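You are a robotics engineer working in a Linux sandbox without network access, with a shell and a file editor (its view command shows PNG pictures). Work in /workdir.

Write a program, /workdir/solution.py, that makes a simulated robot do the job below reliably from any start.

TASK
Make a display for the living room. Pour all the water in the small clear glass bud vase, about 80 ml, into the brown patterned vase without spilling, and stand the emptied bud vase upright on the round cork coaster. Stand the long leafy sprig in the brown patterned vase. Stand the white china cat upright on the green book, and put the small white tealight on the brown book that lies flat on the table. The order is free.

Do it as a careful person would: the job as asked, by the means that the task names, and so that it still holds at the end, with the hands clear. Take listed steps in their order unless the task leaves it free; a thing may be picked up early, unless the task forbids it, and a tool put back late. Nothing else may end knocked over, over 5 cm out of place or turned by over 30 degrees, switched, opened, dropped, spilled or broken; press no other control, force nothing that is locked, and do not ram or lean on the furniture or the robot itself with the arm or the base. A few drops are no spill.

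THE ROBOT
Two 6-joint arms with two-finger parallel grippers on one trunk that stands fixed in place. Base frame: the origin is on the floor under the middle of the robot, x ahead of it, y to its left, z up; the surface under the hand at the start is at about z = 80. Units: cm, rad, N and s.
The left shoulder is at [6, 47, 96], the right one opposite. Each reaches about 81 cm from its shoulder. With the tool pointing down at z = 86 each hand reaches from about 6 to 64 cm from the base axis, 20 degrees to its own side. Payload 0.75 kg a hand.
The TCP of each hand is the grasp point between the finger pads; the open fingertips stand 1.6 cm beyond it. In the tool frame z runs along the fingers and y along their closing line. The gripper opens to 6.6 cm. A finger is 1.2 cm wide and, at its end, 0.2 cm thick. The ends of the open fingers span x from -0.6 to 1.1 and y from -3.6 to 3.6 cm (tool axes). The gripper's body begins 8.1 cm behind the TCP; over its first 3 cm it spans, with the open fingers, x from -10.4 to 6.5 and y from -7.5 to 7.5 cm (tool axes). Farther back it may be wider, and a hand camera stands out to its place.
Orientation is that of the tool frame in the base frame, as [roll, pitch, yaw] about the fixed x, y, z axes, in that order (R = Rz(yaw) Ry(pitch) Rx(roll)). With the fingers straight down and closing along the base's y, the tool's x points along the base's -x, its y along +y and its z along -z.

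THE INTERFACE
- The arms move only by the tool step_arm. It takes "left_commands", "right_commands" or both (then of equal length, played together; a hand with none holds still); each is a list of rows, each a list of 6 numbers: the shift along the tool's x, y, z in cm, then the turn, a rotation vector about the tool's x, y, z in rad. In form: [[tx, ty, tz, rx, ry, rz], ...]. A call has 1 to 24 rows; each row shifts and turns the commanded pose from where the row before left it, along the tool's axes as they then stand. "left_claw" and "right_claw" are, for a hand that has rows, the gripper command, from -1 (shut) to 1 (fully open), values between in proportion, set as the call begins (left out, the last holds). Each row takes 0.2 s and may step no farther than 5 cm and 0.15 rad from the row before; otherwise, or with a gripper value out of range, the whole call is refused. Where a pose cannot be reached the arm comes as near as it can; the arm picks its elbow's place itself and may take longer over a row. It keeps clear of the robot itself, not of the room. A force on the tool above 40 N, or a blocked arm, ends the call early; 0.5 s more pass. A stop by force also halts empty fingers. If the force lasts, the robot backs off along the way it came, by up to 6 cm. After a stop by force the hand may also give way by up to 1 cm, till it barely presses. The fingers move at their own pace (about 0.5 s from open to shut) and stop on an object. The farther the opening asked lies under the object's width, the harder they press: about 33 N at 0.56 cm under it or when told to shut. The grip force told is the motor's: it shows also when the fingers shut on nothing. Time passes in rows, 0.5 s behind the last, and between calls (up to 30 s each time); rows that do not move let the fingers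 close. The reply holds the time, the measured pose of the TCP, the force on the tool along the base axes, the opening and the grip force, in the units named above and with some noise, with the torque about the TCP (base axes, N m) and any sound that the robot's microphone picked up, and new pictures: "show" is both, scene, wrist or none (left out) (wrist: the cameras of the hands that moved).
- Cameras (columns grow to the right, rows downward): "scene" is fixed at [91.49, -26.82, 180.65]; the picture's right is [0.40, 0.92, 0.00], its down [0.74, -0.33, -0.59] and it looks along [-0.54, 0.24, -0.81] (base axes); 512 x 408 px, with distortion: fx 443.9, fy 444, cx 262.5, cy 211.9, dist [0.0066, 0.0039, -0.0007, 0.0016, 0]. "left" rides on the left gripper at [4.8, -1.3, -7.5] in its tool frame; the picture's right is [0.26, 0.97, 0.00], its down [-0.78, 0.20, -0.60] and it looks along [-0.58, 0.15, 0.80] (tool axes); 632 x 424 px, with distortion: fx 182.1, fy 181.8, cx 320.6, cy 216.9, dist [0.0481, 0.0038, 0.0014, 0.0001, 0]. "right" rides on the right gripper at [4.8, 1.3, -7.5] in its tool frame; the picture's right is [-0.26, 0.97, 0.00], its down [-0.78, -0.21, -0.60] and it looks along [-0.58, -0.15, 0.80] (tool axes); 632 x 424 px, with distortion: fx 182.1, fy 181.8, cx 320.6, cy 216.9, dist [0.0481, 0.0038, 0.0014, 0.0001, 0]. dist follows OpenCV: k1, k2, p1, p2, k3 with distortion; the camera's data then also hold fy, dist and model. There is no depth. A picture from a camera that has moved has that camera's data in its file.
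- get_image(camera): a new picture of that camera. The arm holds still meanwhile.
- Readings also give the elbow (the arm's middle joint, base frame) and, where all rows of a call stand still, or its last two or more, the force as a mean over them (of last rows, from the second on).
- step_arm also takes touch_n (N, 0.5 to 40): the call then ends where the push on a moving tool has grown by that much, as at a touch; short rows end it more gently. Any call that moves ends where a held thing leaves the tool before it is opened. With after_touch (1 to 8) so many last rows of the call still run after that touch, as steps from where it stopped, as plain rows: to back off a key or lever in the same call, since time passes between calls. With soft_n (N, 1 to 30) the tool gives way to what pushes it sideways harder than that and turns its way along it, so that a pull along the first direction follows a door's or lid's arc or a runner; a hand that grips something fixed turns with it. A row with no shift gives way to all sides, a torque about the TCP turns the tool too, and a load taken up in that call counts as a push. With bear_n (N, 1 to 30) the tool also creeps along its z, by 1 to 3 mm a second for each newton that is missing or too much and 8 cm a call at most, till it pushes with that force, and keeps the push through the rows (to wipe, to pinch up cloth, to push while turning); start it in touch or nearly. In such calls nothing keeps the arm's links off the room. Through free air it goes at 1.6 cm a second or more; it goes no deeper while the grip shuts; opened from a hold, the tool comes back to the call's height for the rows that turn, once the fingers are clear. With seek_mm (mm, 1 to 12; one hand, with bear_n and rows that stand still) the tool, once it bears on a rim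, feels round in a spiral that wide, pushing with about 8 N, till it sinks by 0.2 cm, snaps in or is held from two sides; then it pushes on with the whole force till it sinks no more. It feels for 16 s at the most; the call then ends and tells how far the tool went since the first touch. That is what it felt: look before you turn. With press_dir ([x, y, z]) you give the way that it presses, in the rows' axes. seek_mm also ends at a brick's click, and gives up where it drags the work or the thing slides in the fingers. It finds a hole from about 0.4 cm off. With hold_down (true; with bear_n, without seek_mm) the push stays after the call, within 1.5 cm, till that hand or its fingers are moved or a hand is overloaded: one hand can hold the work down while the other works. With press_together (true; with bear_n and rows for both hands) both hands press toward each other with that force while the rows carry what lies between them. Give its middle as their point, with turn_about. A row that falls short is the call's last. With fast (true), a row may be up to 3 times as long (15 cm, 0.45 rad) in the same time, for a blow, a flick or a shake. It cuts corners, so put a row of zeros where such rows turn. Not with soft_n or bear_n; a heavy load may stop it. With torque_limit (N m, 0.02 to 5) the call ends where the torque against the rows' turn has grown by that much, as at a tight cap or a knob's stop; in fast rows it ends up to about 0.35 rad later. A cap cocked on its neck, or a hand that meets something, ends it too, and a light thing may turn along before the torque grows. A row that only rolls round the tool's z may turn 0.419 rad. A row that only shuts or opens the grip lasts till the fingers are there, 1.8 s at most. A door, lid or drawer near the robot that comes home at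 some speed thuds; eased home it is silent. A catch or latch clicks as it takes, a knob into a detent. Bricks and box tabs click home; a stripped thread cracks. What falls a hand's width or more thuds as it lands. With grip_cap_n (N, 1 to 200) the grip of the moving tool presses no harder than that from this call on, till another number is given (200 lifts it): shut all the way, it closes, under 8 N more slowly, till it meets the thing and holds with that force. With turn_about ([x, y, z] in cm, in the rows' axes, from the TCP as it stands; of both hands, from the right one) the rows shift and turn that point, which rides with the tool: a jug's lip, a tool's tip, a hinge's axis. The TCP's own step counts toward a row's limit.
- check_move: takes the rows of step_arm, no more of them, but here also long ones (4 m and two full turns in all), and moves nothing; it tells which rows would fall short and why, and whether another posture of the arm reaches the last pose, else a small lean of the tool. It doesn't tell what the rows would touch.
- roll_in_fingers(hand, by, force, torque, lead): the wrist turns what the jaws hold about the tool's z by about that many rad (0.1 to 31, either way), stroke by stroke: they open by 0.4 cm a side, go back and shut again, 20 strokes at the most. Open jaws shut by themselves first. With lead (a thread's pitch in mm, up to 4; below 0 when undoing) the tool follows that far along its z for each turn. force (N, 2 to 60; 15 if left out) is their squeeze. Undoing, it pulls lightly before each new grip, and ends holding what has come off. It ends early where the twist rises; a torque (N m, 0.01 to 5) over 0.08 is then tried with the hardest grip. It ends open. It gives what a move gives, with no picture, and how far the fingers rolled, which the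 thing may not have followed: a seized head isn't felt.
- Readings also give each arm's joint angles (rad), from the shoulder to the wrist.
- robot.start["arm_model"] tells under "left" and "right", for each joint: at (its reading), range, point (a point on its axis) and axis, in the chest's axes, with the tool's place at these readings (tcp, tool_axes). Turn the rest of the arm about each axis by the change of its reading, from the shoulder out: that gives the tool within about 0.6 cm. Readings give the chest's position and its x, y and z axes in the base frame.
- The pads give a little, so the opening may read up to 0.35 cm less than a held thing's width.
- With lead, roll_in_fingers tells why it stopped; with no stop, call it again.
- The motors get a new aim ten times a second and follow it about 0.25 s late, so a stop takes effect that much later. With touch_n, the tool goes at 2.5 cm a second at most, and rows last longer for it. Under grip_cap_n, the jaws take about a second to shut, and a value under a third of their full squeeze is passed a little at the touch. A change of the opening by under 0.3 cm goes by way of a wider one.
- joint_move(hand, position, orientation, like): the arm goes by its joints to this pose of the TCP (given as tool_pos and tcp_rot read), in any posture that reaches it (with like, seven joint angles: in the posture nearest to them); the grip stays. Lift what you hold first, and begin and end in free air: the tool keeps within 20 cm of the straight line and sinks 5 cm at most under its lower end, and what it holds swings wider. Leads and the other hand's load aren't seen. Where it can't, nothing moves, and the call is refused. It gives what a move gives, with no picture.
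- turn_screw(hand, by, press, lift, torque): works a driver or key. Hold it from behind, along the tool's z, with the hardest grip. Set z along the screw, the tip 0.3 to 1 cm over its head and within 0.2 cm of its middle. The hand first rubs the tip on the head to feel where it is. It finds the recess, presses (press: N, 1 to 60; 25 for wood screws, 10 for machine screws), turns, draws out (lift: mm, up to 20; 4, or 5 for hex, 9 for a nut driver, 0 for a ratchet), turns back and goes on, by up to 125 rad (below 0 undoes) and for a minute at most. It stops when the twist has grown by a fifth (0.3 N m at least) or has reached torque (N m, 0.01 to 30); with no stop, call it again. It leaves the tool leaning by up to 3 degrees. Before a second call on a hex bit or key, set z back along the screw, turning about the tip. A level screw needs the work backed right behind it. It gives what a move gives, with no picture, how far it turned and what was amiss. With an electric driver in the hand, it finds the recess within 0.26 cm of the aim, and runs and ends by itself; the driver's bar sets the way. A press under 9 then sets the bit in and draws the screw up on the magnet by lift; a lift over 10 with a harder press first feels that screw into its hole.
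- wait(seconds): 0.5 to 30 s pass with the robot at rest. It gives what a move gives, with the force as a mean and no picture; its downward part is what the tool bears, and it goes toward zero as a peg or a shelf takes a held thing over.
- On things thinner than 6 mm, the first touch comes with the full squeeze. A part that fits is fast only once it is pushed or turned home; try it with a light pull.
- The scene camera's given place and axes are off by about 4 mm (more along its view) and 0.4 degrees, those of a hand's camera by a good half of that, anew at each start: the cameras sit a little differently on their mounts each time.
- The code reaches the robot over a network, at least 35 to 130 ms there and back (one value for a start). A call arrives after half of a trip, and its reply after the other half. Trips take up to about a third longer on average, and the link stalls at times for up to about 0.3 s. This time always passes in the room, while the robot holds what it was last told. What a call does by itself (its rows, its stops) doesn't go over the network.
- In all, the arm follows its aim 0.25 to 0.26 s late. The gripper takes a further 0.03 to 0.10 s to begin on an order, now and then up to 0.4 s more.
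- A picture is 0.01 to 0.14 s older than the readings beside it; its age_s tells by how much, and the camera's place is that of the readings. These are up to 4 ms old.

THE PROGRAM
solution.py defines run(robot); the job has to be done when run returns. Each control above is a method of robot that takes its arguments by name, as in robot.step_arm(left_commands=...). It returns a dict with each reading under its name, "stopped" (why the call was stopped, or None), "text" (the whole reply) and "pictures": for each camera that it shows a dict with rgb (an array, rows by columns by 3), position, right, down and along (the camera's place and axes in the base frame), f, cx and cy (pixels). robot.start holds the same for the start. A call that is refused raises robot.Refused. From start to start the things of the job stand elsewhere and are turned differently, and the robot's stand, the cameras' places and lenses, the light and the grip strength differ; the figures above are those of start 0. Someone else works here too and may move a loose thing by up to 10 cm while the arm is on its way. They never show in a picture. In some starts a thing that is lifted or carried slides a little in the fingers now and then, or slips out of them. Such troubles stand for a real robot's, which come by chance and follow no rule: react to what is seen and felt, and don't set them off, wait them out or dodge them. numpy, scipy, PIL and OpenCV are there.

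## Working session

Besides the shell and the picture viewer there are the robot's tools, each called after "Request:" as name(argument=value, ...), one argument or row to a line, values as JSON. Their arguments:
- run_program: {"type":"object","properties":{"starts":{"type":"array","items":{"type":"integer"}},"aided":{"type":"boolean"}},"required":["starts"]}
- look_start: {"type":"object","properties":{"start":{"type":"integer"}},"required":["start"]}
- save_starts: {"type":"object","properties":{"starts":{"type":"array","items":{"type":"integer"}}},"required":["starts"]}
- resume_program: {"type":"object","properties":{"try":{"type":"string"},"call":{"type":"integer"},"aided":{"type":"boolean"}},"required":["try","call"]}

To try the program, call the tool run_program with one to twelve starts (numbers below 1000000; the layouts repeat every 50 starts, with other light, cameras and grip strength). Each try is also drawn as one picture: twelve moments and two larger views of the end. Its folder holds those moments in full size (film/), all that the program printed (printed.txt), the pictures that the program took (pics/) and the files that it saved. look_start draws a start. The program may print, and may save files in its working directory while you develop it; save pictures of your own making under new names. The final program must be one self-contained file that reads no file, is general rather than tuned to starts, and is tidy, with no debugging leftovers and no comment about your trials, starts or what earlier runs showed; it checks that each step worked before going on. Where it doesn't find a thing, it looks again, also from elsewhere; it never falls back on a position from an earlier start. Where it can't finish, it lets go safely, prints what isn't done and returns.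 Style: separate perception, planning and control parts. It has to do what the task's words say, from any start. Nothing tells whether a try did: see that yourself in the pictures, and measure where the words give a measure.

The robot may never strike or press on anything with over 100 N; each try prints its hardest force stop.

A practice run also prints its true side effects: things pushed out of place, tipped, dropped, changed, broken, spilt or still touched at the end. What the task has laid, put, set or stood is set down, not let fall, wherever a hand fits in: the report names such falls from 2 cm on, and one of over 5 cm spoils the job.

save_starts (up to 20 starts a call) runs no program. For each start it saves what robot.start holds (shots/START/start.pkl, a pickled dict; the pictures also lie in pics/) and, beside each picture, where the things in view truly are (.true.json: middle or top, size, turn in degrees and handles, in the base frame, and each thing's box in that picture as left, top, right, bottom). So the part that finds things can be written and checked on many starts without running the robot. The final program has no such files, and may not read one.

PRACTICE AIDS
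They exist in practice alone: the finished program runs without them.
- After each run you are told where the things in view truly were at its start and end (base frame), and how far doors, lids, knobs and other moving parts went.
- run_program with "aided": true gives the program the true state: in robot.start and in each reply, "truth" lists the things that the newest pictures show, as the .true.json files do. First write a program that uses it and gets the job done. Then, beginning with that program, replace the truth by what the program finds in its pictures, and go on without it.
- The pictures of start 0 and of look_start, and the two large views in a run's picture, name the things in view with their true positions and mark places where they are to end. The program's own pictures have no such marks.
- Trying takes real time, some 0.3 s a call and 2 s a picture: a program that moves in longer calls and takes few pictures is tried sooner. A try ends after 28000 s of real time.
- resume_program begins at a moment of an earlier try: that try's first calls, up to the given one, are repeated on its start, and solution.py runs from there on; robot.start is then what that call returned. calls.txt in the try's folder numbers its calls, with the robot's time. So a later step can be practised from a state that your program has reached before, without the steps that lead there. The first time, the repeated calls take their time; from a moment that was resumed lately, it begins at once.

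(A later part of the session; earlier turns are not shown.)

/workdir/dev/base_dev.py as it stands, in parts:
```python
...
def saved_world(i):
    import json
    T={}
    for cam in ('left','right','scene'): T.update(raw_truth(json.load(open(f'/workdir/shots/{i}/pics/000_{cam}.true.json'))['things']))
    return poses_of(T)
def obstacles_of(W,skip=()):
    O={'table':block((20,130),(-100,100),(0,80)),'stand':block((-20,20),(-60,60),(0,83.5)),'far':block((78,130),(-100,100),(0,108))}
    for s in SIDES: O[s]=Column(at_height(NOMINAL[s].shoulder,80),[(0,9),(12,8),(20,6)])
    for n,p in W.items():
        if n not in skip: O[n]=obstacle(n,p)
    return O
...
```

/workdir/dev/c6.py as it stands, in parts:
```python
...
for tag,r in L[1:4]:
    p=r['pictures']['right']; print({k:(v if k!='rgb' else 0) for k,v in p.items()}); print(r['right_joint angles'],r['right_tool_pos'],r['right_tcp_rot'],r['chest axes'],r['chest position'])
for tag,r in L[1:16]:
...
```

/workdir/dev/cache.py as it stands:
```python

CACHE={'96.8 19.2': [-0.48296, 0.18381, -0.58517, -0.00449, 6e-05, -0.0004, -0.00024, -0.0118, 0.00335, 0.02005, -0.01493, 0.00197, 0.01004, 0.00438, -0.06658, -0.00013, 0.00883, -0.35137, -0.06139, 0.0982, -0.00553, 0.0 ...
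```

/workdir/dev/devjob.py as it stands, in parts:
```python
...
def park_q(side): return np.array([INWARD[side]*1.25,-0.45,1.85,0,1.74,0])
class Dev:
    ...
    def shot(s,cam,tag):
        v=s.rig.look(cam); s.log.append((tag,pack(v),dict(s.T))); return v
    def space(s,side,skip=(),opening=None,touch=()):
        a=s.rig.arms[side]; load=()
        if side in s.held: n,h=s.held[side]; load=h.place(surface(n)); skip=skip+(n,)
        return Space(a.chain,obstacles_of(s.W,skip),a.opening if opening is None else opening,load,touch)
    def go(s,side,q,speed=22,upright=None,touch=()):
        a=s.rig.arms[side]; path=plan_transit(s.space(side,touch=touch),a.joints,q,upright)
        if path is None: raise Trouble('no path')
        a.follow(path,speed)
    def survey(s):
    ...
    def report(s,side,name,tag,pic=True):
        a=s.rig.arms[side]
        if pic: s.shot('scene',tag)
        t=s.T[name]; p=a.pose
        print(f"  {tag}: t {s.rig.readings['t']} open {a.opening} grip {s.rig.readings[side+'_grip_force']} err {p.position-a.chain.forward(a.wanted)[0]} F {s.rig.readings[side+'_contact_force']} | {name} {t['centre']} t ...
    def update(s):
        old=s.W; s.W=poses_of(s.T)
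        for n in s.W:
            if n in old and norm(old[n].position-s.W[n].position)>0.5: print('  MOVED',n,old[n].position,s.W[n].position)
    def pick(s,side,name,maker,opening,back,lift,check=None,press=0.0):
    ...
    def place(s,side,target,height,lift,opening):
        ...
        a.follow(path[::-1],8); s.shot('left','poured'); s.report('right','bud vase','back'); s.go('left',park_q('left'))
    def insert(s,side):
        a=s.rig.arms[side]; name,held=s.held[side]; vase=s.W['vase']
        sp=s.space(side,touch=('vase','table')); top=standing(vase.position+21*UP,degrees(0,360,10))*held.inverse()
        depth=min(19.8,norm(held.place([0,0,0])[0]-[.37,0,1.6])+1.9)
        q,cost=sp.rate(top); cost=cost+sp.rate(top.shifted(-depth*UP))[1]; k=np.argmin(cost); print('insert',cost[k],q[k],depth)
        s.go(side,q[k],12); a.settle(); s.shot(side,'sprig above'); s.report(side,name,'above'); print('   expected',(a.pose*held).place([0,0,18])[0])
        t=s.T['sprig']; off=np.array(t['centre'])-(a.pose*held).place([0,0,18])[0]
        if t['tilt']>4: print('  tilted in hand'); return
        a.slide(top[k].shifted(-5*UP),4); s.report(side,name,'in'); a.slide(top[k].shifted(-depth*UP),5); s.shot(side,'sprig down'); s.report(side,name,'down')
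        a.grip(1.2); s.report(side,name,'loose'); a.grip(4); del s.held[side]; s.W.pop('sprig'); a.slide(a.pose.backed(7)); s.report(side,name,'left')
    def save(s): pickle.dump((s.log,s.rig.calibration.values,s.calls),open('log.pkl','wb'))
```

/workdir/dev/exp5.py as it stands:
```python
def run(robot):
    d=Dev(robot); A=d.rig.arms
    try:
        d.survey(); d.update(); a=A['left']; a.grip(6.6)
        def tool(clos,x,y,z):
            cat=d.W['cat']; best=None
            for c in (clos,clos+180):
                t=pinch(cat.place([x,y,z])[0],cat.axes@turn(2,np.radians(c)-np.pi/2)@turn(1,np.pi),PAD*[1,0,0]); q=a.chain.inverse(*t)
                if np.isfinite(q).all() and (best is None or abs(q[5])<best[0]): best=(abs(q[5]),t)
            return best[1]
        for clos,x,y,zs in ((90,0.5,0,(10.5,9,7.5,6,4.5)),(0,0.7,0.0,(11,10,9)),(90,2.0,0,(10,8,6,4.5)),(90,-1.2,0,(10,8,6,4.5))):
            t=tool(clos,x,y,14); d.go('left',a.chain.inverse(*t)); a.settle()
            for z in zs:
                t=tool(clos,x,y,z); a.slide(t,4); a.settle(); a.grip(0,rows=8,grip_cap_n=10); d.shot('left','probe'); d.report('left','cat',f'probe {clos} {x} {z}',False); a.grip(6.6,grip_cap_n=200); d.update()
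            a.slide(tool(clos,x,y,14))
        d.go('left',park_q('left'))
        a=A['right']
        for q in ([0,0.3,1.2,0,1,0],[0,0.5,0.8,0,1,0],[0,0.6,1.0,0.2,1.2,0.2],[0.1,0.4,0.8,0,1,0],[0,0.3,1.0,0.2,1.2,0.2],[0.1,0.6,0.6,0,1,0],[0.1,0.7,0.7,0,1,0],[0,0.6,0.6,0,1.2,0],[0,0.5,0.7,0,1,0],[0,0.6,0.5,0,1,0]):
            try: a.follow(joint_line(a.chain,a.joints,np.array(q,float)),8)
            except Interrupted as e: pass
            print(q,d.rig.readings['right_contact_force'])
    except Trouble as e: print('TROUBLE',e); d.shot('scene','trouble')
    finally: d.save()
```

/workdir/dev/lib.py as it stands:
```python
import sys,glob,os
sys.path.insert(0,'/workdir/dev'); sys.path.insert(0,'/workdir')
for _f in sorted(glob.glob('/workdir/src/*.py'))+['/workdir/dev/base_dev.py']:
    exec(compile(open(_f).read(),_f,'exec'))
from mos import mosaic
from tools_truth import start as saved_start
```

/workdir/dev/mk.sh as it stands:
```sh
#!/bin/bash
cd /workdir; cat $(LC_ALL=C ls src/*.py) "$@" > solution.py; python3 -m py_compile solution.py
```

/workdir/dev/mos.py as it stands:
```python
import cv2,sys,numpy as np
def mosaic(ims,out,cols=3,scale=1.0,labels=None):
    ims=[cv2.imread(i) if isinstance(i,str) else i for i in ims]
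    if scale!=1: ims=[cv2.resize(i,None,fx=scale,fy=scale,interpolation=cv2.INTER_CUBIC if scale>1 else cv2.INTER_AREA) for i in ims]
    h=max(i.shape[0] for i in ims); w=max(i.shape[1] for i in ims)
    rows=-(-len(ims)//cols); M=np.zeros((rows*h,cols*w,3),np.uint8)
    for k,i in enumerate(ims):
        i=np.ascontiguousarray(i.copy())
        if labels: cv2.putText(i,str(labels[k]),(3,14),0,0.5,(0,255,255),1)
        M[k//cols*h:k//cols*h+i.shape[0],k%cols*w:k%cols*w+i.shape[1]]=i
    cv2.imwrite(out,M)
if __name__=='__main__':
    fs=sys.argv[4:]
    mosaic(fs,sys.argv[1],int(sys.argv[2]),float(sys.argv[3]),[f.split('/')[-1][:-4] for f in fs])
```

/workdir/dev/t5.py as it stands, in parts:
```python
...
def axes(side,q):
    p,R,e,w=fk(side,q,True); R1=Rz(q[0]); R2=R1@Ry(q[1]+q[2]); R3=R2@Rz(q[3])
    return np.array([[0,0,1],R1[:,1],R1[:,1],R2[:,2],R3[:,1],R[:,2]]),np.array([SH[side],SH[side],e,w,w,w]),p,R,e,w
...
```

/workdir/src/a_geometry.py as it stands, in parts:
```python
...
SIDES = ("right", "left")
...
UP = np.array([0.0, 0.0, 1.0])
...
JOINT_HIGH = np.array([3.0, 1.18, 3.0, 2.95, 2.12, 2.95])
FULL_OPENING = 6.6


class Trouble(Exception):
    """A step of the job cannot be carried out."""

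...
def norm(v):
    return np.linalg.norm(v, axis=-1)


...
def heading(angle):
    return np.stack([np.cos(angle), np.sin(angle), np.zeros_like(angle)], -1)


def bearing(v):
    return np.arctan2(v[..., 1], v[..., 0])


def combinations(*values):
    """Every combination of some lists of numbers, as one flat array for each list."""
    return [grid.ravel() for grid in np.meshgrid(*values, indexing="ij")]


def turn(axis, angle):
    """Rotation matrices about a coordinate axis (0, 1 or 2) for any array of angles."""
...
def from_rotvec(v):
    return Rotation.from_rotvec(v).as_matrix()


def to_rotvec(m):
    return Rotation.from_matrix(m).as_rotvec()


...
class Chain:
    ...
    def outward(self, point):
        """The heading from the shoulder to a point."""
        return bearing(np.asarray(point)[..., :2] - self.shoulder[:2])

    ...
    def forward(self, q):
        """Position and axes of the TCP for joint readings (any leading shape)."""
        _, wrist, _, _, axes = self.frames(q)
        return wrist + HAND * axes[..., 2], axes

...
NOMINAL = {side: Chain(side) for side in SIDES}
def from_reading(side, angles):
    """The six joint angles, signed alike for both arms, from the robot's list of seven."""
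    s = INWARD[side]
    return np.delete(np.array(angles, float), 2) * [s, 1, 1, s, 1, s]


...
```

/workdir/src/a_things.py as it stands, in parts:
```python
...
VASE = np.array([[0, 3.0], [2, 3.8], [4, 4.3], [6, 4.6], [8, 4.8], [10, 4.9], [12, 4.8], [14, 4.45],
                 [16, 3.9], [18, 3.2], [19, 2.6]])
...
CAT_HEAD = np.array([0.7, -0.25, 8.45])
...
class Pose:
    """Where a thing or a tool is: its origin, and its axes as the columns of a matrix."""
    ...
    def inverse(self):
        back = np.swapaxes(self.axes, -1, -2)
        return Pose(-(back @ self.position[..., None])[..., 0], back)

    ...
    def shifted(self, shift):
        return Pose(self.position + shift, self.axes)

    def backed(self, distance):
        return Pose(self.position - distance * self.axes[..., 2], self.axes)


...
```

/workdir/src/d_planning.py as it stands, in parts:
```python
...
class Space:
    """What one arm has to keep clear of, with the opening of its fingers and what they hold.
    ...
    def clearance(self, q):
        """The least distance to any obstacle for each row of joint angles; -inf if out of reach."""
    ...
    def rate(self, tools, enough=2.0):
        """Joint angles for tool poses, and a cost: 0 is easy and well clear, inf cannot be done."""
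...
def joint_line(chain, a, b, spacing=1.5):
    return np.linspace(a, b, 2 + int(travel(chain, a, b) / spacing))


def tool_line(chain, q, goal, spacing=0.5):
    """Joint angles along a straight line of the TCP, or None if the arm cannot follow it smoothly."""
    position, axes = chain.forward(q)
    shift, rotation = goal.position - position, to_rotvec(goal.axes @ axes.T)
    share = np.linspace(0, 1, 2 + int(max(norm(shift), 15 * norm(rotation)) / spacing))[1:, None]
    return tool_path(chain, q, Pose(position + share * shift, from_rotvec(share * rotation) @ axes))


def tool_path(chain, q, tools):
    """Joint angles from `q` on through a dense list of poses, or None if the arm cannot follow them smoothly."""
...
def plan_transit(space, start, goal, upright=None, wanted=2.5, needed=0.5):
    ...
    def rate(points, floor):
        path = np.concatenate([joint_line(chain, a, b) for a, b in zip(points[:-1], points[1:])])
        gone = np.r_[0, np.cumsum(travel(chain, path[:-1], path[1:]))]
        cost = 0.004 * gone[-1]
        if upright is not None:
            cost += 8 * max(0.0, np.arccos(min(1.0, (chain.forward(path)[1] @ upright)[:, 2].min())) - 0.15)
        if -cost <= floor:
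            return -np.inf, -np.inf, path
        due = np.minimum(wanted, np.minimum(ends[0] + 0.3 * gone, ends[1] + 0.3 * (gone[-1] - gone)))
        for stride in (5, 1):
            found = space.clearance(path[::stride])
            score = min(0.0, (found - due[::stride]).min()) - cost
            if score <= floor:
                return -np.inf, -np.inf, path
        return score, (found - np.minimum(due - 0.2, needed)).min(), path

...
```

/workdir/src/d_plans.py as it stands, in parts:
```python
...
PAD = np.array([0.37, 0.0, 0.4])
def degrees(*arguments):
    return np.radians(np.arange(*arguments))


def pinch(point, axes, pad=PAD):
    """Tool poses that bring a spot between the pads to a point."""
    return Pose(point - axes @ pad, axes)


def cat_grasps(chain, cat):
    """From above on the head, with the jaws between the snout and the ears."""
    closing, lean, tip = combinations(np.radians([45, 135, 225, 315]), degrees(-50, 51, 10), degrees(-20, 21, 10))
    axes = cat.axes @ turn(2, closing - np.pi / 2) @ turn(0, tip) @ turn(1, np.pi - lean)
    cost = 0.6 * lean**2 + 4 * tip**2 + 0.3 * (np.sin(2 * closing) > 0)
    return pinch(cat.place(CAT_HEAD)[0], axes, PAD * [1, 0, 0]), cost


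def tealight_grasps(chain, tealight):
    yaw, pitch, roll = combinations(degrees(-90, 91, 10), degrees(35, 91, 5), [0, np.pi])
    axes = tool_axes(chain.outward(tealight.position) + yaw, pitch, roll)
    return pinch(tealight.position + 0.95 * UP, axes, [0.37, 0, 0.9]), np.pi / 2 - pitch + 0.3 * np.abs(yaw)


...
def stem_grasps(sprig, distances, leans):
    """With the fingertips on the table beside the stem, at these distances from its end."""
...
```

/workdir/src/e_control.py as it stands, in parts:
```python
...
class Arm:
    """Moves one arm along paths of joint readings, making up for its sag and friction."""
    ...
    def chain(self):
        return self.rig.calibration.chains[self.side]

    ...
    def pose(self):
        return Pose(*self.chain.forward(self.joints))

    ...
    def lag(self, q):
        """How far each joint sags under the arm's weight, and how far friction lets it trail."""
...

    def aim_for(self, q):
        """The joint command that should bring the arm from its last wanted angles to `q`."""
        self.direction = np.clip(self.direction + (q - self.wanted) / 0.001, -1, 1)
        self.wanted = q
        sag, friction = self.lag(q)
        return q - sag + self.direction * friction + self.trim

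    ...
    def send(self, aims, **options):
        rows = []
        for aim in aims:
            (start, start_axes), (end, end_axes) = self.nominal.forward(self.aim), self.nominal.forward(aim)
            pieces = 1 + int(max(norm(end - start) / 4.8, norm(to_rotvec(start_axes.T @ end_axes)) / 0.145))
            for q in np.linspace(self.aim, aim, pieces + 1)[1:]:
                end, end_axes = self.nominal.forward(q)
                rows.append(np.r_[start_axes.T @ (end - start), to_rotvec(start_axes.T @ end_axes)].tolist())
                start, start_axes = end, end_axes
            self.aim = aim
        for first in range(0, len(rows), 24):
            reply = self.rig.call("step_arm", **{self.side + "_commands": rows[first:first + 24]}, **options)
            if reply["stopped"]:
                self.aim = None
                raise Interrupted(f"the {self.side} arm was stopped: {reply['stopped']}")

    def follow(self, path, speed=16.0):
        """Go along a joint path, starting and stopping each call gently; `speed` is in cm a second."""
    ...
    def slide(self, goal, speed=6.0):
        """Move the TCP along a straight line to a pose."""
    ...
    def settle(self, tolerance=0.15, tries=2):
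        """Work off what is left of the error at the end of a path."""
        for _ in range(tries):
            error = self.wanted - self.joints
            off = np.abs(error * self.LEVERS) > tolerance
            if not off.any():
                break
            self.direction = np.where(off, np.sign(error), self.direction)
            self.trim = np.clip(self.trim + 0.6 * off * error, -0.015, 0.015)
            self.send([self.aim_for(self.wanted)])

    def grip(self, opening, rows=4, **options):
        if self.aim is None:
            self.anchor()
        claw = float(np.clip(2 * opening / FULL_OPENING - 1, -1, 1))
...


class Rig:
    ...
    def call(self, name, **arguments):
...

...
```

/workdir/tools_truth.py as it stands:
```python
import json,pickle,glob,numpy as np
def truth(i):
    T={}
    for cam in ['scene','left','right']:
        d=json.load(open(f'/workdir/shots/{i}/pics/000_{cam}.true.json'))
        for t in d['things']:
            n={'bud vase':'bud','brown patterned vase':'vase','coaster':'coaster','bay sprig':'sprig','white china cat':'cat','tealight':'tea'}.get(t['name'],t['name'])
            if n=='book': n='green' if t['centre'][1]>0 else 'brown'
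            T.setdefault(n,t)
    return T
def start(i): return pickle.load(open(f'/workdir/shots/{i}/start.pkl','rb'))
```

```bash
cd /workdir && cat > dev/fr1.py <<'E'
from lib import *
def jac(ch,q):
    p,A=ch.forward(q); J=np.zeros((6,6))
    for k in range(6):
        p2,A2=ch.forward(q+1e-6*np.eye(6)[k]); J[:,k]=np.r_[(p2-p)/100,to_rotvec(A2@A.T)]/1e-6
    return J
for run in ('008_start3','008_start9'):
    calls=pickle.load(open(f'/workdir/runs/{run}/log.pkl','rb'))[2]
    for side in SIDES:
        for name,k,r,aims in calls:
            if side+'_commands' not in k or side+'_claw' in k or len(k[side+'_commands'])<3: continue
            q=from_reading(side,r[side+'_joint angles']); J=jac(NOMINAL[side],q)
            tau=J.T@np.r_[r[side+'_contact_force'],r[side+'_torque']]
            sag,fr=Arm(None,side).lag(q)
            print(side[0],q,'tau',tau,'lag deg',np.degrees(aims[side][0]+sag-q),'g %.1f'%(np.degrees(sag[1])/0.19))
E
python3 dev/fr1.py | awk 'NR<=60'
```

```text
r [ 1.25 -0.45  1.85 -0.    1.74  0.  ] tau [-0.04 -0.03 -3.87  0.03 -1.69  0.01] lag deg [ 0.15 -0.78  0.62  0.11 -0.48 -0.17] g 2.5
r [ 0.54 -0.03  1.48  0.    1.32 -0.  ] tau [ 0.24  0.84  4.38  0.14  3.24 -0.01] lag deg [-0.13  0.98 -0.23 -0.06 -0.63  0.08] g 5.3
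r [-0.    0.3   1.2   0.01  1.   -0.  ] tau [0.5  1.79 5.85 0.1  4.22 0.02] lag deg [-0.04  1.04 -0.28 -0.11 -0.48  0.33] g 7.3
r [-0.    0.5   0.79  0.    1.   -0.01] tau [-0.42  3.05  6.71 -0.11  5.25 -0.03] lag deg [ 0.2   1.01  0.07 -0.29 -0.54  0.46] g 8.2
r [0.   0.61 0.99 0.2  1.21 0.2 ] tau [ 0.54  0.57  3.32 -0.17  2.6  -0.09] lag deg [ 0.1   0.87  0.74  0.35 -0.32  0.11] g 8.5
r [ 0.1   0.4   0.79 -0.    1.    0.  ] tau [-0.49  0.39 -3.6  -0.06 -3.55  0.07] lag deg [ 0.09 -1.19  0.06 -0.01 -0.25 -0.17] g 7.6
r [0.   0.3  0.99 0.2  1.21 0.2 ] tau [-0.28 -0.27 -5.53  0.13 -5.23 -0.09] lag deg [-0.15 -1.26  0.85  0.35 -0.09  0.11] g 7.1
r [ 0.1   0.62  0.56  0.    1.02 -0.  ] tau [-0.23  3.3   6.19  0.05  5.59  0.11] lag deg [ 0.26  0.36  1.72 -0.29 -1.68 -0.06] g 8.6
r [ 0.1   0.7   0.68 -0.01  1.01 -0.  ] tau [-0.06 -4.55 -3.52 -0.06 -1.37 -0.02] lag deg [ 0.09  1.03  1.37  0.11 -0.88  0.24] g 9.1
r [-0.    0.6   0.59  0.01  1.2  -0.  ] tau [ 0.37  4.81  2.67  0.03  0.29 -0.05] lag deg [ 0.02 -1.49 -0.05 -0.22  0.08  0.3 ] g 8.5
r [ 0.    0.51  0.68 -0.    1.02 -0.  ] tau [-0.48 -0.5  -4.24 -0.07 -4.14  0.04] lag deg [ 0.15 -1.69  1.37 -0.07 -1.17  0.28] g 8.1
r [ 0.    0.61  0.48 -0.01  1.02  0.  ] tau [-0.19  3.06  5.36 -0.02  5.21  0.02] lag deg [ 0.04  0.74  0.92  0.42 -1.28  0.06] g 8.4
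l [-1.24 -0.45  1.85 -0.01  1.74  0.01] tau [ 0.3  -0.05 -3.62  0.3  -1.65 -0.07] lag deg [-0.49 -0.62  0.56  0.11 -0.36 -0.23] g 2.5
l [-0.95  0.38  1.45 -0.02  1.31 -0.9 ] tau [-0.35  1.26  5.12 -0.22  3.52  0.01] lag deg [ 0.33  1.32 -0.9   0.01 -0.05 -0.34] g 7.1
l [-0.94  0.43  1.5  -0.02  1.21 -0.9 ] tau [-0.27  0.01  2.88 -0.11  1.91 -0.03] lag deg [-0.05  0.91  0.24  0.11 -0.15 -0.23] g 7.2
l [-0.94  0.44  1.53 -0.01  1.16 -0.9 ] tau [-0.29 -1.81 -1.86 -0.25 -0.32 -0.07] lag deg [ 0.16  1.07  0.52 -0.04 -0.19  0.32] g 7.2
l [-0.94  0.45  1.56 -0.02  1.12 -0.87] tau [-0.13 -2.14 -1.66 -0.04 -0.04  0.  ] lag deg [ 0.01  1.2   0.33  0.15 -0.08  0.07] g 7.2
l [-0.94  0.48  1.58 -0.02  1.09 -0.87] tau [-0.39 -2.67 -2.45 -0.15 -0.39 -0.01] lag deg [ 0.02  0.94  0.67  0.18 -0.5  -0.07] g 7.2
l [-0.94  0.5   1.6  -0.01  1.04 -0.88] tau [ 0.39 -2.59 -2.04  0.07 -0.12 -0.01] lag deg [-0.12  1.28  0.06  0.05  0.17 -0.36] g 7.2
l [-0.95  0.39  1.43 -0.01  1.32 -0.89] tau [ 0.39  3.66  2.25  0.18 -0.27  0.  ] lag deg [-0.09 -0.82 -0.49 -0.1   0.31  0.09] g 7.1
l [-0.95  0.39  1.42 -0.01  1.32  0.68] tau [ 0.06 -0.52 -5.22  0.11 -3.5   0.03] lag deg [-0.02 -0.86  0.46  0.09 -0.26  0.43] g 7.2
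l [-0.95  0.43  1.47 -0.01  1.24  0.68] tau [-0.13 -2.36 -2.13 -0.11 -0.27 -0.02] lag deg [ 0.06  1.04  0.52  0.12 -0.35 -0.  ] g 7.3
l [-0.95  0.44  1.49 -0.01  1.2   0.68] tau [ 0.02 -2.52 -2.36  0.05 -0.35  0.04] lag deg [-0.12  0.91  0.74 -0.09 -0.35 -0.45] g 7.3
l [-0.96  0.45  1.52 -0.01  1.17  0.67] tau [-0.28 -2.39 -2.15 -0.14 -0.26 -0.  ] lag deg [-0.04  1.19  0.25 -0.07  0.06  0.12] g 7.2
l [-0.96  0.39  1.42 -0.01  1.31  0.67] tau [ 0.17  3.33  1.92  0.18 -0.39  0.05] lag deg [ 0.02 -0.98 -0.37 -0.14  0.42  0.29] g 7.2
l [-0.92  0.42  1.39 -0.02  1.33 -0.86] tau [-0.01 -1.15 -4.89  0.03 -3.03  0.04] lag deg [-0.07 -0.38  0.18  0.    0.08 -0.23] g 7.3
l [-0.92  0.46  1.46 -0.02  1.22 -0.86] tau [-0.42 -2.66 -2.25 -0.14 -0.26 -0.02] lag deg [ 0.02  1.15  0.37  0.1  -0.1  -0.24] g 7.4
l [-0.92  0.48  1.5  -0.01  1.16 -0.86] tau [-0.22 -2.64 -2.18 -0.18 -0.22 -0.06] lag deg [ 0.36  1.09  0.38 -0.04  0.    0.41] g 7.4
l [-0.92  0.51  1.52 -0.02  1.11 -0.85] tau [ 0.1  -2.54 -1.9   0.12 -0.08  0.04] lag deg [-0.21  1.08  0.42  0.17 -0.2  -0.43] g 7.4
l [-0.93  0.54  1.52 -0.02  1.07 -0.85] tau [ 0.29 -1.86 -0.44  0.03  0.68 -0.08] lag deg [ 0.    1.04  0.21  0.14 -0.09  0.21] g 7.5
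l [-0.94  0.44  1.33 -0.02  1.35 -0.82] tau [ 0.29  3.29  1.98  0.2  -0.28 -0.  ] lag deg [-0.24 -1.28  0.02  0.07 -0.1   0.14] g 7.4
l [-0.99  0.38  1.45 -0.01  1.31 -0.87] tau [ 0.27 -0.47 -5.22  0.02 -3.49  0.04] lag deg [-0.13 -1.38  0.87  0.27 -0.29 -0.33] g 7.1
l [-0.99  0.41  1.54 -0.01  1.18 -0.87] tau [ 0.24 -2.16 -2.14  0.12 -0.33  0.03] lag deg [ 0.03  1.25  0.14  0.05  0.22 -0.29] g 7.1
l [-0.98  0.43  1.58 -0.01  1.13 -0.8 ] tau [-0.46 -2.21 -1.56 -0.14  0.11 -0.  ] lag deg [ 0.14  1.1   0.35  0.18 -0.13 -0.1 ] g 7.1
l [-0.98  0.46  1.61 -0.01  1.07 -0.78] tau [-0.27 -2.53 -2.04 -0.05 -0.12  0.01] lag deg [0.08 1.13 0.2  0.3  0.05 0.13] g 7.1
l [-0.98  0.48  1.62 -0.01  1.03 -0.77] tau [-0.49 -2.3  -1.88 -0.16 -0.13 -0.  ] lag deg [ 0.16  0.97  0.65  0.19 -0.33 -0.21] g 7.1
l [-0.98  0.36  1.48 -0.01  1.3  -0.79] tau [ 0.45  3.26  2.11  0.26 -0.25  0.03] lag deg [-0.03 -0.92 -0.53  0.03  0.52 -0.36] g 7.0
l [-1.24 -0.45  1.85 -0.    1.74  0.01] tau [ 0.27 -0.38 -3.64  0.28 -2.21 -0.04] lag deg [-0.44 -0.7   0.25  0.18  0.53 -0.23] g 2.5
r [ 1.25 -0.45  1.84  0.    1.74  0.01] tau [-0.46  0.05 -3.82 -0.47 -1.83  0.02] lag deg [ 0.09 -1.01  0.74  0.   -0.48 -0.46] g 2.6
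r [ 0.55 -0.03  1.49  0.    1.32  0.  ] tau [0.34 1.93 5.96 0.09 3.79 0.03] lag deg [-0.28  1.06 -0.77  0.04 -0.17 -0.03] g 5.3
r [ 0.    0.3   1.2  -0.    1.   -0.01] tau [0.69 2.2  6.38 0.19 4.36 0.01] lag deg [-0.15  1.15 -0.39 -0.05 -0.54  0.12] g 7.3
r [-0.    0.5   0.79 -0.    1.    0.01] tau [-0.6   3.6   7.42 -0.08  5.59  0.04] lag deg [-0.04  1.01 -0.11  0.27 -0.36 -0.23] g 8.2
r [-0.   0.6  1.   0.2  1.2  0.2] tau [-0.51 -3.17 -3.19 -0.02 -1.61 -0.07] lag deg [0.22 1.32 0.45 0.24 0.19 0.23] g 8.5
r [ 0.1   0.4   0.8  -0.    1.01  0.  ] tau [-0.89  4.61  3.6  -0.12  1.59  0.09] lag deg [ 0.21 -1.19 -0.22 -0.01 -0.65 -0.28] g 7.7
r [0.  0.3 1.  0.2 1.2 0.2] tau [-0.06 -1.29 -6.45  0.31 -5.38 -0.08] lag deg [-0.15 -1.03  0.56  0.12  0.02  0.23] g 7.1
r [ 0.1   0.59  0.61  0.    1.   -0.  ] tau [-0.33  2.28  4.92  0.03  4.57  0.08] lag deg [ 0.26  1.55 -0.85 -0.18 -0.14 -0.06] g 8.5
r [ 0.1   0.7   0.7  -0.01  1.01  0.  ] tau [-0.27 -0.41  1.81 -0.    1.97  0.02] lag deg [ 0.21  1.2   0.34  0.11 -0.22  0.01] g 9.1
r [-0.    0.61  0.58  0.01  1.22 -0.  ] tau [ 0.72  5.67  3.82  0.16  1.22 -0.01] lag deg [-0.04 -1.89  0.81 -0.11 -0.78 -0.01] g 8.5
r [-0.    0.5   0.7  -0.01  1.    0.  ] tau [-0.1  -2.71 -7.37 -0.01 -6.33  0.01] lag deg [ 0.18 -1.01  0.28  0.11 -0.48 -0.1 ] g 8.1
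r [0.   0.6  0.5  0.   0.99 0.  ] tau [ 0.16  3.79  6.5  -0.01  5.88 -0.01] lag deg [ 0.08  1.32 -0.68  0.07  0.04 -0.17] g 8.4
l [-1.25 -0.45  1.85 -0.    1.74 -0.  ] tau [ 0.37  0.24 -3.56  0.38 -1.71  0.03] lag deg [-0.09 -0.62  0.34 -0.07 -0.36  0.34] g 2.5
l [-0.87  0.28  1.6  -0.04  1.28  1.29] tau [-0.55  0.9   4.47 -0.11  3.1   0.  ] lag deg [ 0.11  0.89 -0.06 -0.15 -0.59  0.01] g 6.5
l [-0.87  0.32  1.67 -0.04  1.17  1.29] tau [ 0.41 -2.07 -1.94  0.2  -0.08  0.02] lag deg [-0.13  0.9   0.64 -0.12 -0.51 -0.02] g 6.5
l [-0.87  0.34  1.7  -0.04  1.13  1.29] tau [ 0.05 -2.47 -2.13 -0.06 -0.08  0.02] lag deg [-0.12  1.    0.45 -0.11 -0.41  0.09] g 6.5
l [-0.87  0.37  1.71 -0.04  1.08  1.29] tau [-0.11 -1.95 -1.71 -0.11  0.   -0.02] lag deg [ 0.27  1.16  0.13 -0.22  0.13  0.08] g 6.6
l [-0.87  0.39  1.72 -0.04  1.04  1.29] tau [ 0.58 -2.17 -2.01  0.13 -0.17 -0.01] lag deg [-0.08  1.04  0.32  0.03 -0.16  0.06] g 6.6
l [-0.87  0.41  1.76 -0.04  0.99  1.28] tau [ 0.49 -2.29 -1.83  0.14  0.01 -0.02] lag deg [-0.04  1.28 -0.13 -0.06  0.27  0.05] g 6.6
l [-0.88  0.26  1.62 -0.04  1.27  1.28] tau [ 0.31  2.79  1.56  0.27 -0.58  0.01] lag deg [-0.15 -0.85 -0.4  -0.03  0.15 -0.07] g 6.4
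l [-0.87  0.27  1.61 -0.04  1.28 -0.28] tau [ 0.7  -0.07 -4.72  0.13 -3.07 -0.03] lag deg [-0.2  -0.99  0.48  0.09 -0.37 -0.39] g 6.5
l [-0.87  0.31  1.67 -0.04  1.18 -0.28] tau [ 0.24 -2.15 -1.83  0.13  0.04  0.01] lag deg [-0.04  1.    0.32 -0.07 -0.14 -0.22] g 6.6
```

```bash
cd /workdir && cat > dev/f2.py <<'E'
from lib import *
for i in range(38):
    W=saved_world(i); sp=W['sprig']; line=f"{i:2d} end {sp.position[:2]} vase {W['vase'].position[:2]} "
    for side,ds in (('right',[15,17.5]),('left',[1.5,3])):
        ch=NOMINAL[side]; S=Space(ch,obstacles_of(W,('bud vase','cat','tealight')),1.6,(),('table','sprig'))
        tools,cost,along=stem_grasps(sp,ds,degrees(-56,57,4)); q=ch.inverse(*tools); ok=S.clearance(q)>0.5
        tip=np.degrees(np.arcsin(np.abs(tools.axes[:,2,1])))
        line+=f" | {side}"
        for lim in (0.45,0.7,0.95):
            m=ok&(q[:,2]>lim); line+=' %3.0f'%(tip[m].min() if m.any() else -1)
    print(line)
E
python3 dev/f2.py
```

```text
 0 end [60.4 17. ] vase [41.2  0.6]  | right  20  20  -1 | left   0   0   5
 1 end [60.4 12. ] vase [48. -2.]  | right   5  10  20 | left   0   0  10
 2 end [60.4  7. ] vase [ 49.3 -14.3]  | right  -1  -1  -1 | left   5  10  20
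 3 end [60.4  7. ] vase [48.4 -3.2]  | right   0   0  10 | left   5  10  20
 4 end [60.4  7. ] vase [48.  -4.1]  | right   0   0  10 | left   5  10  20
 5 end [65.4 12. ] vase [49.2 -4.1]  | right  25  30  -1 | left  20  20  30
 6 end [65.4 12. ] vase [49.7 -3.4]  | right  25  30  -1 | left  20  20  30
 7 end [60.4 12. ] vase [48.  -6.2]  | right   5  -1  -1 | left   0   0  10
 8 end [60.4 17. ] vase [46.4  2.6]  | right  20  20  -1 | left   0   0   5
 9 end [60.4 12. ] vase [47.6 -3.7]  | right   5  10  20 | left   0   0  10
10 end [60.4 12. ] vase [47.9 -8. ]  | right  -1  -1  -1 | left   0   0  10
11 end [60.4 12. ] vase [48.6 -0.9]  | right   5  10  20 | left   0   0  10
12 end [60.4 17. ] vase [42.3  0.9]  | right  20  20  -1 | left   0   0   5
13 end [60.4 12. ] vase [48. -2.]  | right   5  10  20 | left   0   0  10
14 end [60.4 12. ] vase [46.5 -4.2]  | right   5  10  20 | left   0   0  10
15 end [60.4 12. ] vase [35.5 -9.3]  | right   5  10  20 | left   0   0  10
16 end [65.4  7. ] vase [54.1 -4.6]  | right  20  20  30 | left  25  30  -1
17 end [65.4  7. ] vase [43.8 -9.7]  | right  20  20  30 | left  25  30  -1
18 end [60.4 12. ] vase [48.7 -0.2]  | right   5  10  20 | left   0   0  10
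19 end [60.4 12. ] vase [48.  -8.8]  | right  -1  -1  -1 | left   0   0  10
20 end [60.4 12. ] vase [48.7 -9.6]  | right  -1  -1  -1 | left   0   0  10
21 end [60.4 12. ] vase [35.4  3.8]  | right   5  10  20 | left   0   0  10
22 end [60.4 12. ] vase [49.3 -1.9]  | right   5  10  20 | left   0   0  10
23 end [65.4 12. ] vase [54.   3.3]  | right  25  30  -1 | left  20  20  30
24 end [60.4  7. ] vase [ 48.3 -10.3]  | right   0   0  10 | left   5  10  20
25 end [60.4 12. ] vase [46.9 -5.3]  | right   5  10  20 | left   0   0  10
26 end [60.4 12. ] vase [44.8  2.5]  | right   5  10  20 | left   0   0  10
27 end [60.4  7. ] vase [ 44.7 -12.1]  | right   0   0  10 | left   5  10  20
28 end [60.4 17. ] vase [48.8 10.5]  | right  20  20  -1 | left   0   0   5
29 end [60.4  7. ] vase [45.  -8.2]  | right   0   0  10 | left   5  10  20
30 end [60.4  7. ] vase [ 45.4 -10.8]  | right   0   0  10 | left   5  10  20
31 end [60.4  7. ] vase [37.7 -8.7]  | right   0   0  10 | left   5  10  20
32 end [60.4 17. ] vase [46.5  0.3]  | right  20  20  -1 | left   0   0   5
33 end [60.4  7. ] vase [47.7 -5.7]  | right   0   0  10 | left   5  10  20
34 end [65.4 12. ] vase [50.1 -3.2]  | right  25  30  -1 | left  20  20  30
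35 end [60.4 12. ] vase [45.2 -0.8]  | right   5  10  20 | left   0   0  10
36 end [65.4  7. ] vase [ 53.3 -12.2]  | right  -1  -1  -1 | left  25  30  -1
37 end [60.4 12. ] vase [48.6  2.7]  | right   5  10  20 | left   0   0  10
```

```bash
cd /workdir && python3 - <<'E'
s=open('src/a_geometry.py').read()
s=s.replace("FULL_OPENING = 6.6\n","""FULL_OPENING = 6.6
# With the elbow straighter than this, friction in a shoulder and an elbow that turn against
# each other reads as a force near the robot's limit.
STRETCHED = 1.1
""")
open('src/a_geometry.py','w').write(s)
s=open('src/d_planning.py').read()
s=s.replace('''def tool_line(''','''def joint_leg(chain, a, b):
    """A joint line on which a stretched arm turns shoulder and elbow one after the other, lifting first."""
    if (b[1] - a[1]) * (b[2] - a[2]) >= 0 or min(a[2], b[2]) >= STRETCHED:
        return joint_line(chain, a, b)
    first, last = a + np.clip((np.minimum([a[2], b[2]], STRETCHED) - a[2]) / (b[2] - a[2]), 0, 1)[:, None] * (b - a)
    corner = (first + last) / 2
    corner[1:3] = np.minimum(first, last)[1:3]
    points = [a, first, corner, last, b]
    return np.concatenate([joint_line(chain, p, q) for p, q in zip(points[:-1], points[1:])])


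def tool_line(''')
s=s.replace("path = np.concatenate([joint_line(chain, a, b) for a, b in zip(points[:-1], points[1:])])\n        gone","path = np.concatenate([joint_leg(chain, a, b) for a, b in zip(points[:-1], points[1:])])\n        gone")
open('src/d_planning.py','w').write(s)
s=open('src/e_control.py').read()
s=s.replace('''        self.direction = np.clip(self.direction + (q - self.wanted) / 0.001, -1, 1)
        self.wanted = q
''','''        self.lean(q - self.wanted)
        self.wanted = q
''')
s=s.replace('''    def aim_for(self, q):''','''    def lean(self, step):
        """Note which way each joint has to be pushed against its friction."""
        self.direction = np.clip(self.direction + step / 0.001, -1, 1)
        if self.wanted[2] < STRETCHED and self.direction[1] * self.direction[2] < 0:
            self.direction[1 if 2 * abs(step[1]) < abs(step[2]) else 2] = 0

    def aim_for(self, q):''')
s=s.replace('''            self.direction = np.where(off, np.sign(error), self.direction)
''','''            self.lean(off * error)
''')
open('src/e_control.py','w').write(s)
s=open('src/d_plans.py').read()
a=s.index('def cat_grasps'); b=s.index('def tealight_grasps')
s=s[:a]+'''def cat_grasps(chain, cat):
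    """From above on the head, with the jaws on its front and back or on its sides."""
    closing, lean = combinations(degrees(0, 360, 90), degrees(-50, 51, 10))
    axes = cat.axes @ turn(2, closing - np.pi / 2) @ turn(1, np.pi - lean)
    return pinch(cat.place(CAT_HEAD + [0, 0, 0.4])[0], axes, PAD * [1, 0, 0]), 0.6 * lean**2 + 0.2 * np.cos(closing)**2


'''+s[b:]
s+='''

def insert_path(vase, held, spin, lean, depth):
    """Tool poses that lower the sprig's cut end down the middle of the vase, righting the sprig on the way."""
    below = np.linspace(-2.0, depth, 50)
    tilt = np.sign(lean) * np.minimum(abs(lean), np.arctan2(0.9, np.maximum(below, 0)))
    forward = turn(2, spin - bearing(held.axes[2]))
    axes = from_rotvec(-tilt[:, None] * heading(np.array(spin + np.pi / 2))) @ forward
    return Pose(vase.position + (VASE[-1, 0] - below[:, None]) * UP, axes) * held.inverse()
'''
open('src/d_plans.py','w').write(s)
s=open('dev/devjob.py').read()
a=s.index('    def insert('); b=s.index('    def save(')
s=s[:a]+'''    def insert(s,side):
        a=s.rig.arms[side]; name,held=s.held[side]; vase=s.W['vase']; best=(np.inf,)
        sp=s.space(side,touch=('vase','table')); depth=min(17.7,norm(held.place([0,0,0])[0]-[.37,0,1.5])+0.3)
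        for yaw in degrees(-60,61,15):
            for lean in degrees(0,31,10):
                tools=insert_path(vase,held,a.chain.outward(vase.position)+yaw,lean,depth); path=tool_path(a.chain,a.chain.inverse(*tools[0]),tools[1:])
                if path is None: continue
                cost=sp.rate(tools[::7])[1].max()+3*max(0,STRETCHED-path[:,2].min())+0.5*lean
                if cost<best[0]: best=(cost,path,yaw,lean)
        print('insert',best[0],best[2:],depth); path=best[1]
        s.go(side,path[0],12); a.settle(); s.shot(side,'sprig above'); s.report(side,name,'above'); print('   expected',(a.pose*held).place([0,0,18])[0])
        a.follow(path[:15],4); s.report(side,name,'in'); a.follow(path[14:],5); s.shot(side,'sprig down'); s.report(side,name,'down')
        a.grip(1.2); s.report(side,name,'loose'); a.grip(3); del s.held[side]; s.W.pop('sprig'); a.slide(a.pose.backed(7)); s.shot(side,'sprig left'); s.report(side,name,'left')
'''+s[b:]
open('dev/devjob.py','w').write(s)
E
cat > dev/exp6.py <<'E'

def run(robot):
    d=Dev(robot); A=d.rig.arms
    try:
        d.survey(); d.update()
        a=A['right']; a.follow(joint_line(a.chain,a.joints,np.array([0.6,0.2,1.3,0,1,0])),10); a.settle()
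        print('before',a.joints,'aim',a.aim)
        r=d.rig.call('step_arm',right_commands=[[0,0,-1,0,0,0]]*3+[[0,0,1,0,0,0]]*3,touch_n=0.5); print(r['stopped'],np.round(a.joints,3).tolist(),r['right_contact_force'])
        for rows in ([[0]*6]*3,[[0,0,-1,0,0,0]]*3,[[0,0,1,0,0,0]]*3,[[0,0,-1,0,0,0]]*3):
            r=d.rig.call('step_arm',right_commands=rows); print(np.round(a.joints,3).tolist(),r['right_tool_pos'],r['right_contact_force'])
        a.aim=None; d.go('right',park_q('right'))
        d.pick('left','sprig',lambda ch,p:stem_grasps(p,[2.0],degrees(-56,57,4)),1.6,3,3,press=0.25)
        a=A['left']; a.slide(a.pose.shifted(-2.9*UP),3); d.report('left','sprig','down'); a.grip(1.6); del d.held['left']; a.slide(a.pose.shifted(4*UP),4); d.report('left','sprig','left'); d.update(); d.go('left',park_q('left'))
        d.pick('right','sprig',lambda ch,p:stem_grasps(p,[17.3],degrees(0,56,5)),1.6,3,6,press=0.25)
        d.insert('right'); d.go('right',park_q('right'))
    except Trouble as e: print('TROUBLE',e); d.shot('scene','trouble')
    finally: d.save()
E
dev/mk.sh dev/base_dev.py dev/cache.py dev/devjob.py dev/exp6.py; python3 dev/fake.py 9 5 | cut -c1-200 | grep -v "^  "
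```

```text
!!! unreachable row [1.04 0.2  0.79 0.   2.13 1.04]
!!! unreachable row [1.04 0.2  0.79 0.   2.13 1.04]
before [ 0.6   0.2   1.35 -0.08  1.    0.07] aim [ 0.6   0.14  1.27  0.02  1.   -0.02]
None [0.598, 0.2, 1.345, -0.081, 1.003, 0.065] [-0.5, 0.0, 0.4]
[0.598, 0.2, 1.345, -0.081, 1.003, 0.065] [25.18, -14.46, 119.69] [-0.5, 0.0, 0.4]
[0.603, 0.143, 1.339, -0.082, 1.065, 0.065] [25.18, -14.46, 119.69] [-0.5, 0.0, 0.4]
[0.598, 0.2, 1.345, -0.081, 1.003, 0.065] [25.18, -14.46, 119.69] [-0.5, 0.0, 0.4]
[0.603, 0.143, 1.339, -0.082, 1.065, 0.065] [25.18, -14.46, 119.69] [-0.5, 0.0, 0.4]
sprig grasp 190 0.9800204893080793 [60.2  11.03 81.52] z [ 0.15 -0.47 -0.87] y [-0.98  0.   -0.17] q [-0.46  0.97  0.81 -0.46  1.04 -1.85]
sprig grasp 244 1.9171351846262779 [60.28 -6.1  81.8 ] z [ 0.06  0.71 -0.7 ] y [-1.    0.   -0.09] q [ 0.45  1.13  0.6   0.8   1.09 -1.36]
insert 0.23137779355639454 (np.float64(-0.2617993877991494), np.float64(0.17453292519943295)) 17.7
calls 48 pics 26
calib True
before [ 0.6   0.23  1.29 -0.    1.    0.  ] aim [ 0.6   0.2   1.28 -0.    1.    0.  ]
None [0.597, 0.227, 1.289, -0.003, 0.996, 0.003] [0.2, -0.1, -0.6]
[0.597, 0.227, 1.289, -0.003, 0.996, 0.003] [29.62, -19.46, 119.73] [0.2, -0.1, -0.6]
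[0.598, 0.168, 1.289, -0.003, 1.054, 0.003] [29.62, -19.46, 119.73] [0.2, -0.1, -0.6]
[0.597, 0.227, 1.289, -0.003, 0.996, 0.003] [29.62, -19.46, 119.73] [0.2, -0.1, -0.6]
[0.598, 0.168, 1.289, -0.003, 1.054, 0.003] [29.62, -19.46, 119.73] [0.2, -0.1, -0.6]
sprig grasp 186 2.365286577027626 [65.01 11.03 81.53] z [ 0.3  -0.47 -0.83] y [-0.94  0.   -0.34] q [-0.47  1.1   0.58 -0.35  0.97 -1.82]
sprig grasp 157 4.244394702093552 [64.84 -6.37 81.47] z [ 0.43  0.5  -0.75] y [0.87 0.   0.5 ] q [0.55 1.08 0.67 0.31 0.72 1.81]
insert 0.3062358819198998 (np.float64(0.0), np.float64(0.0)) 17.7
calls 78 pics 43
```

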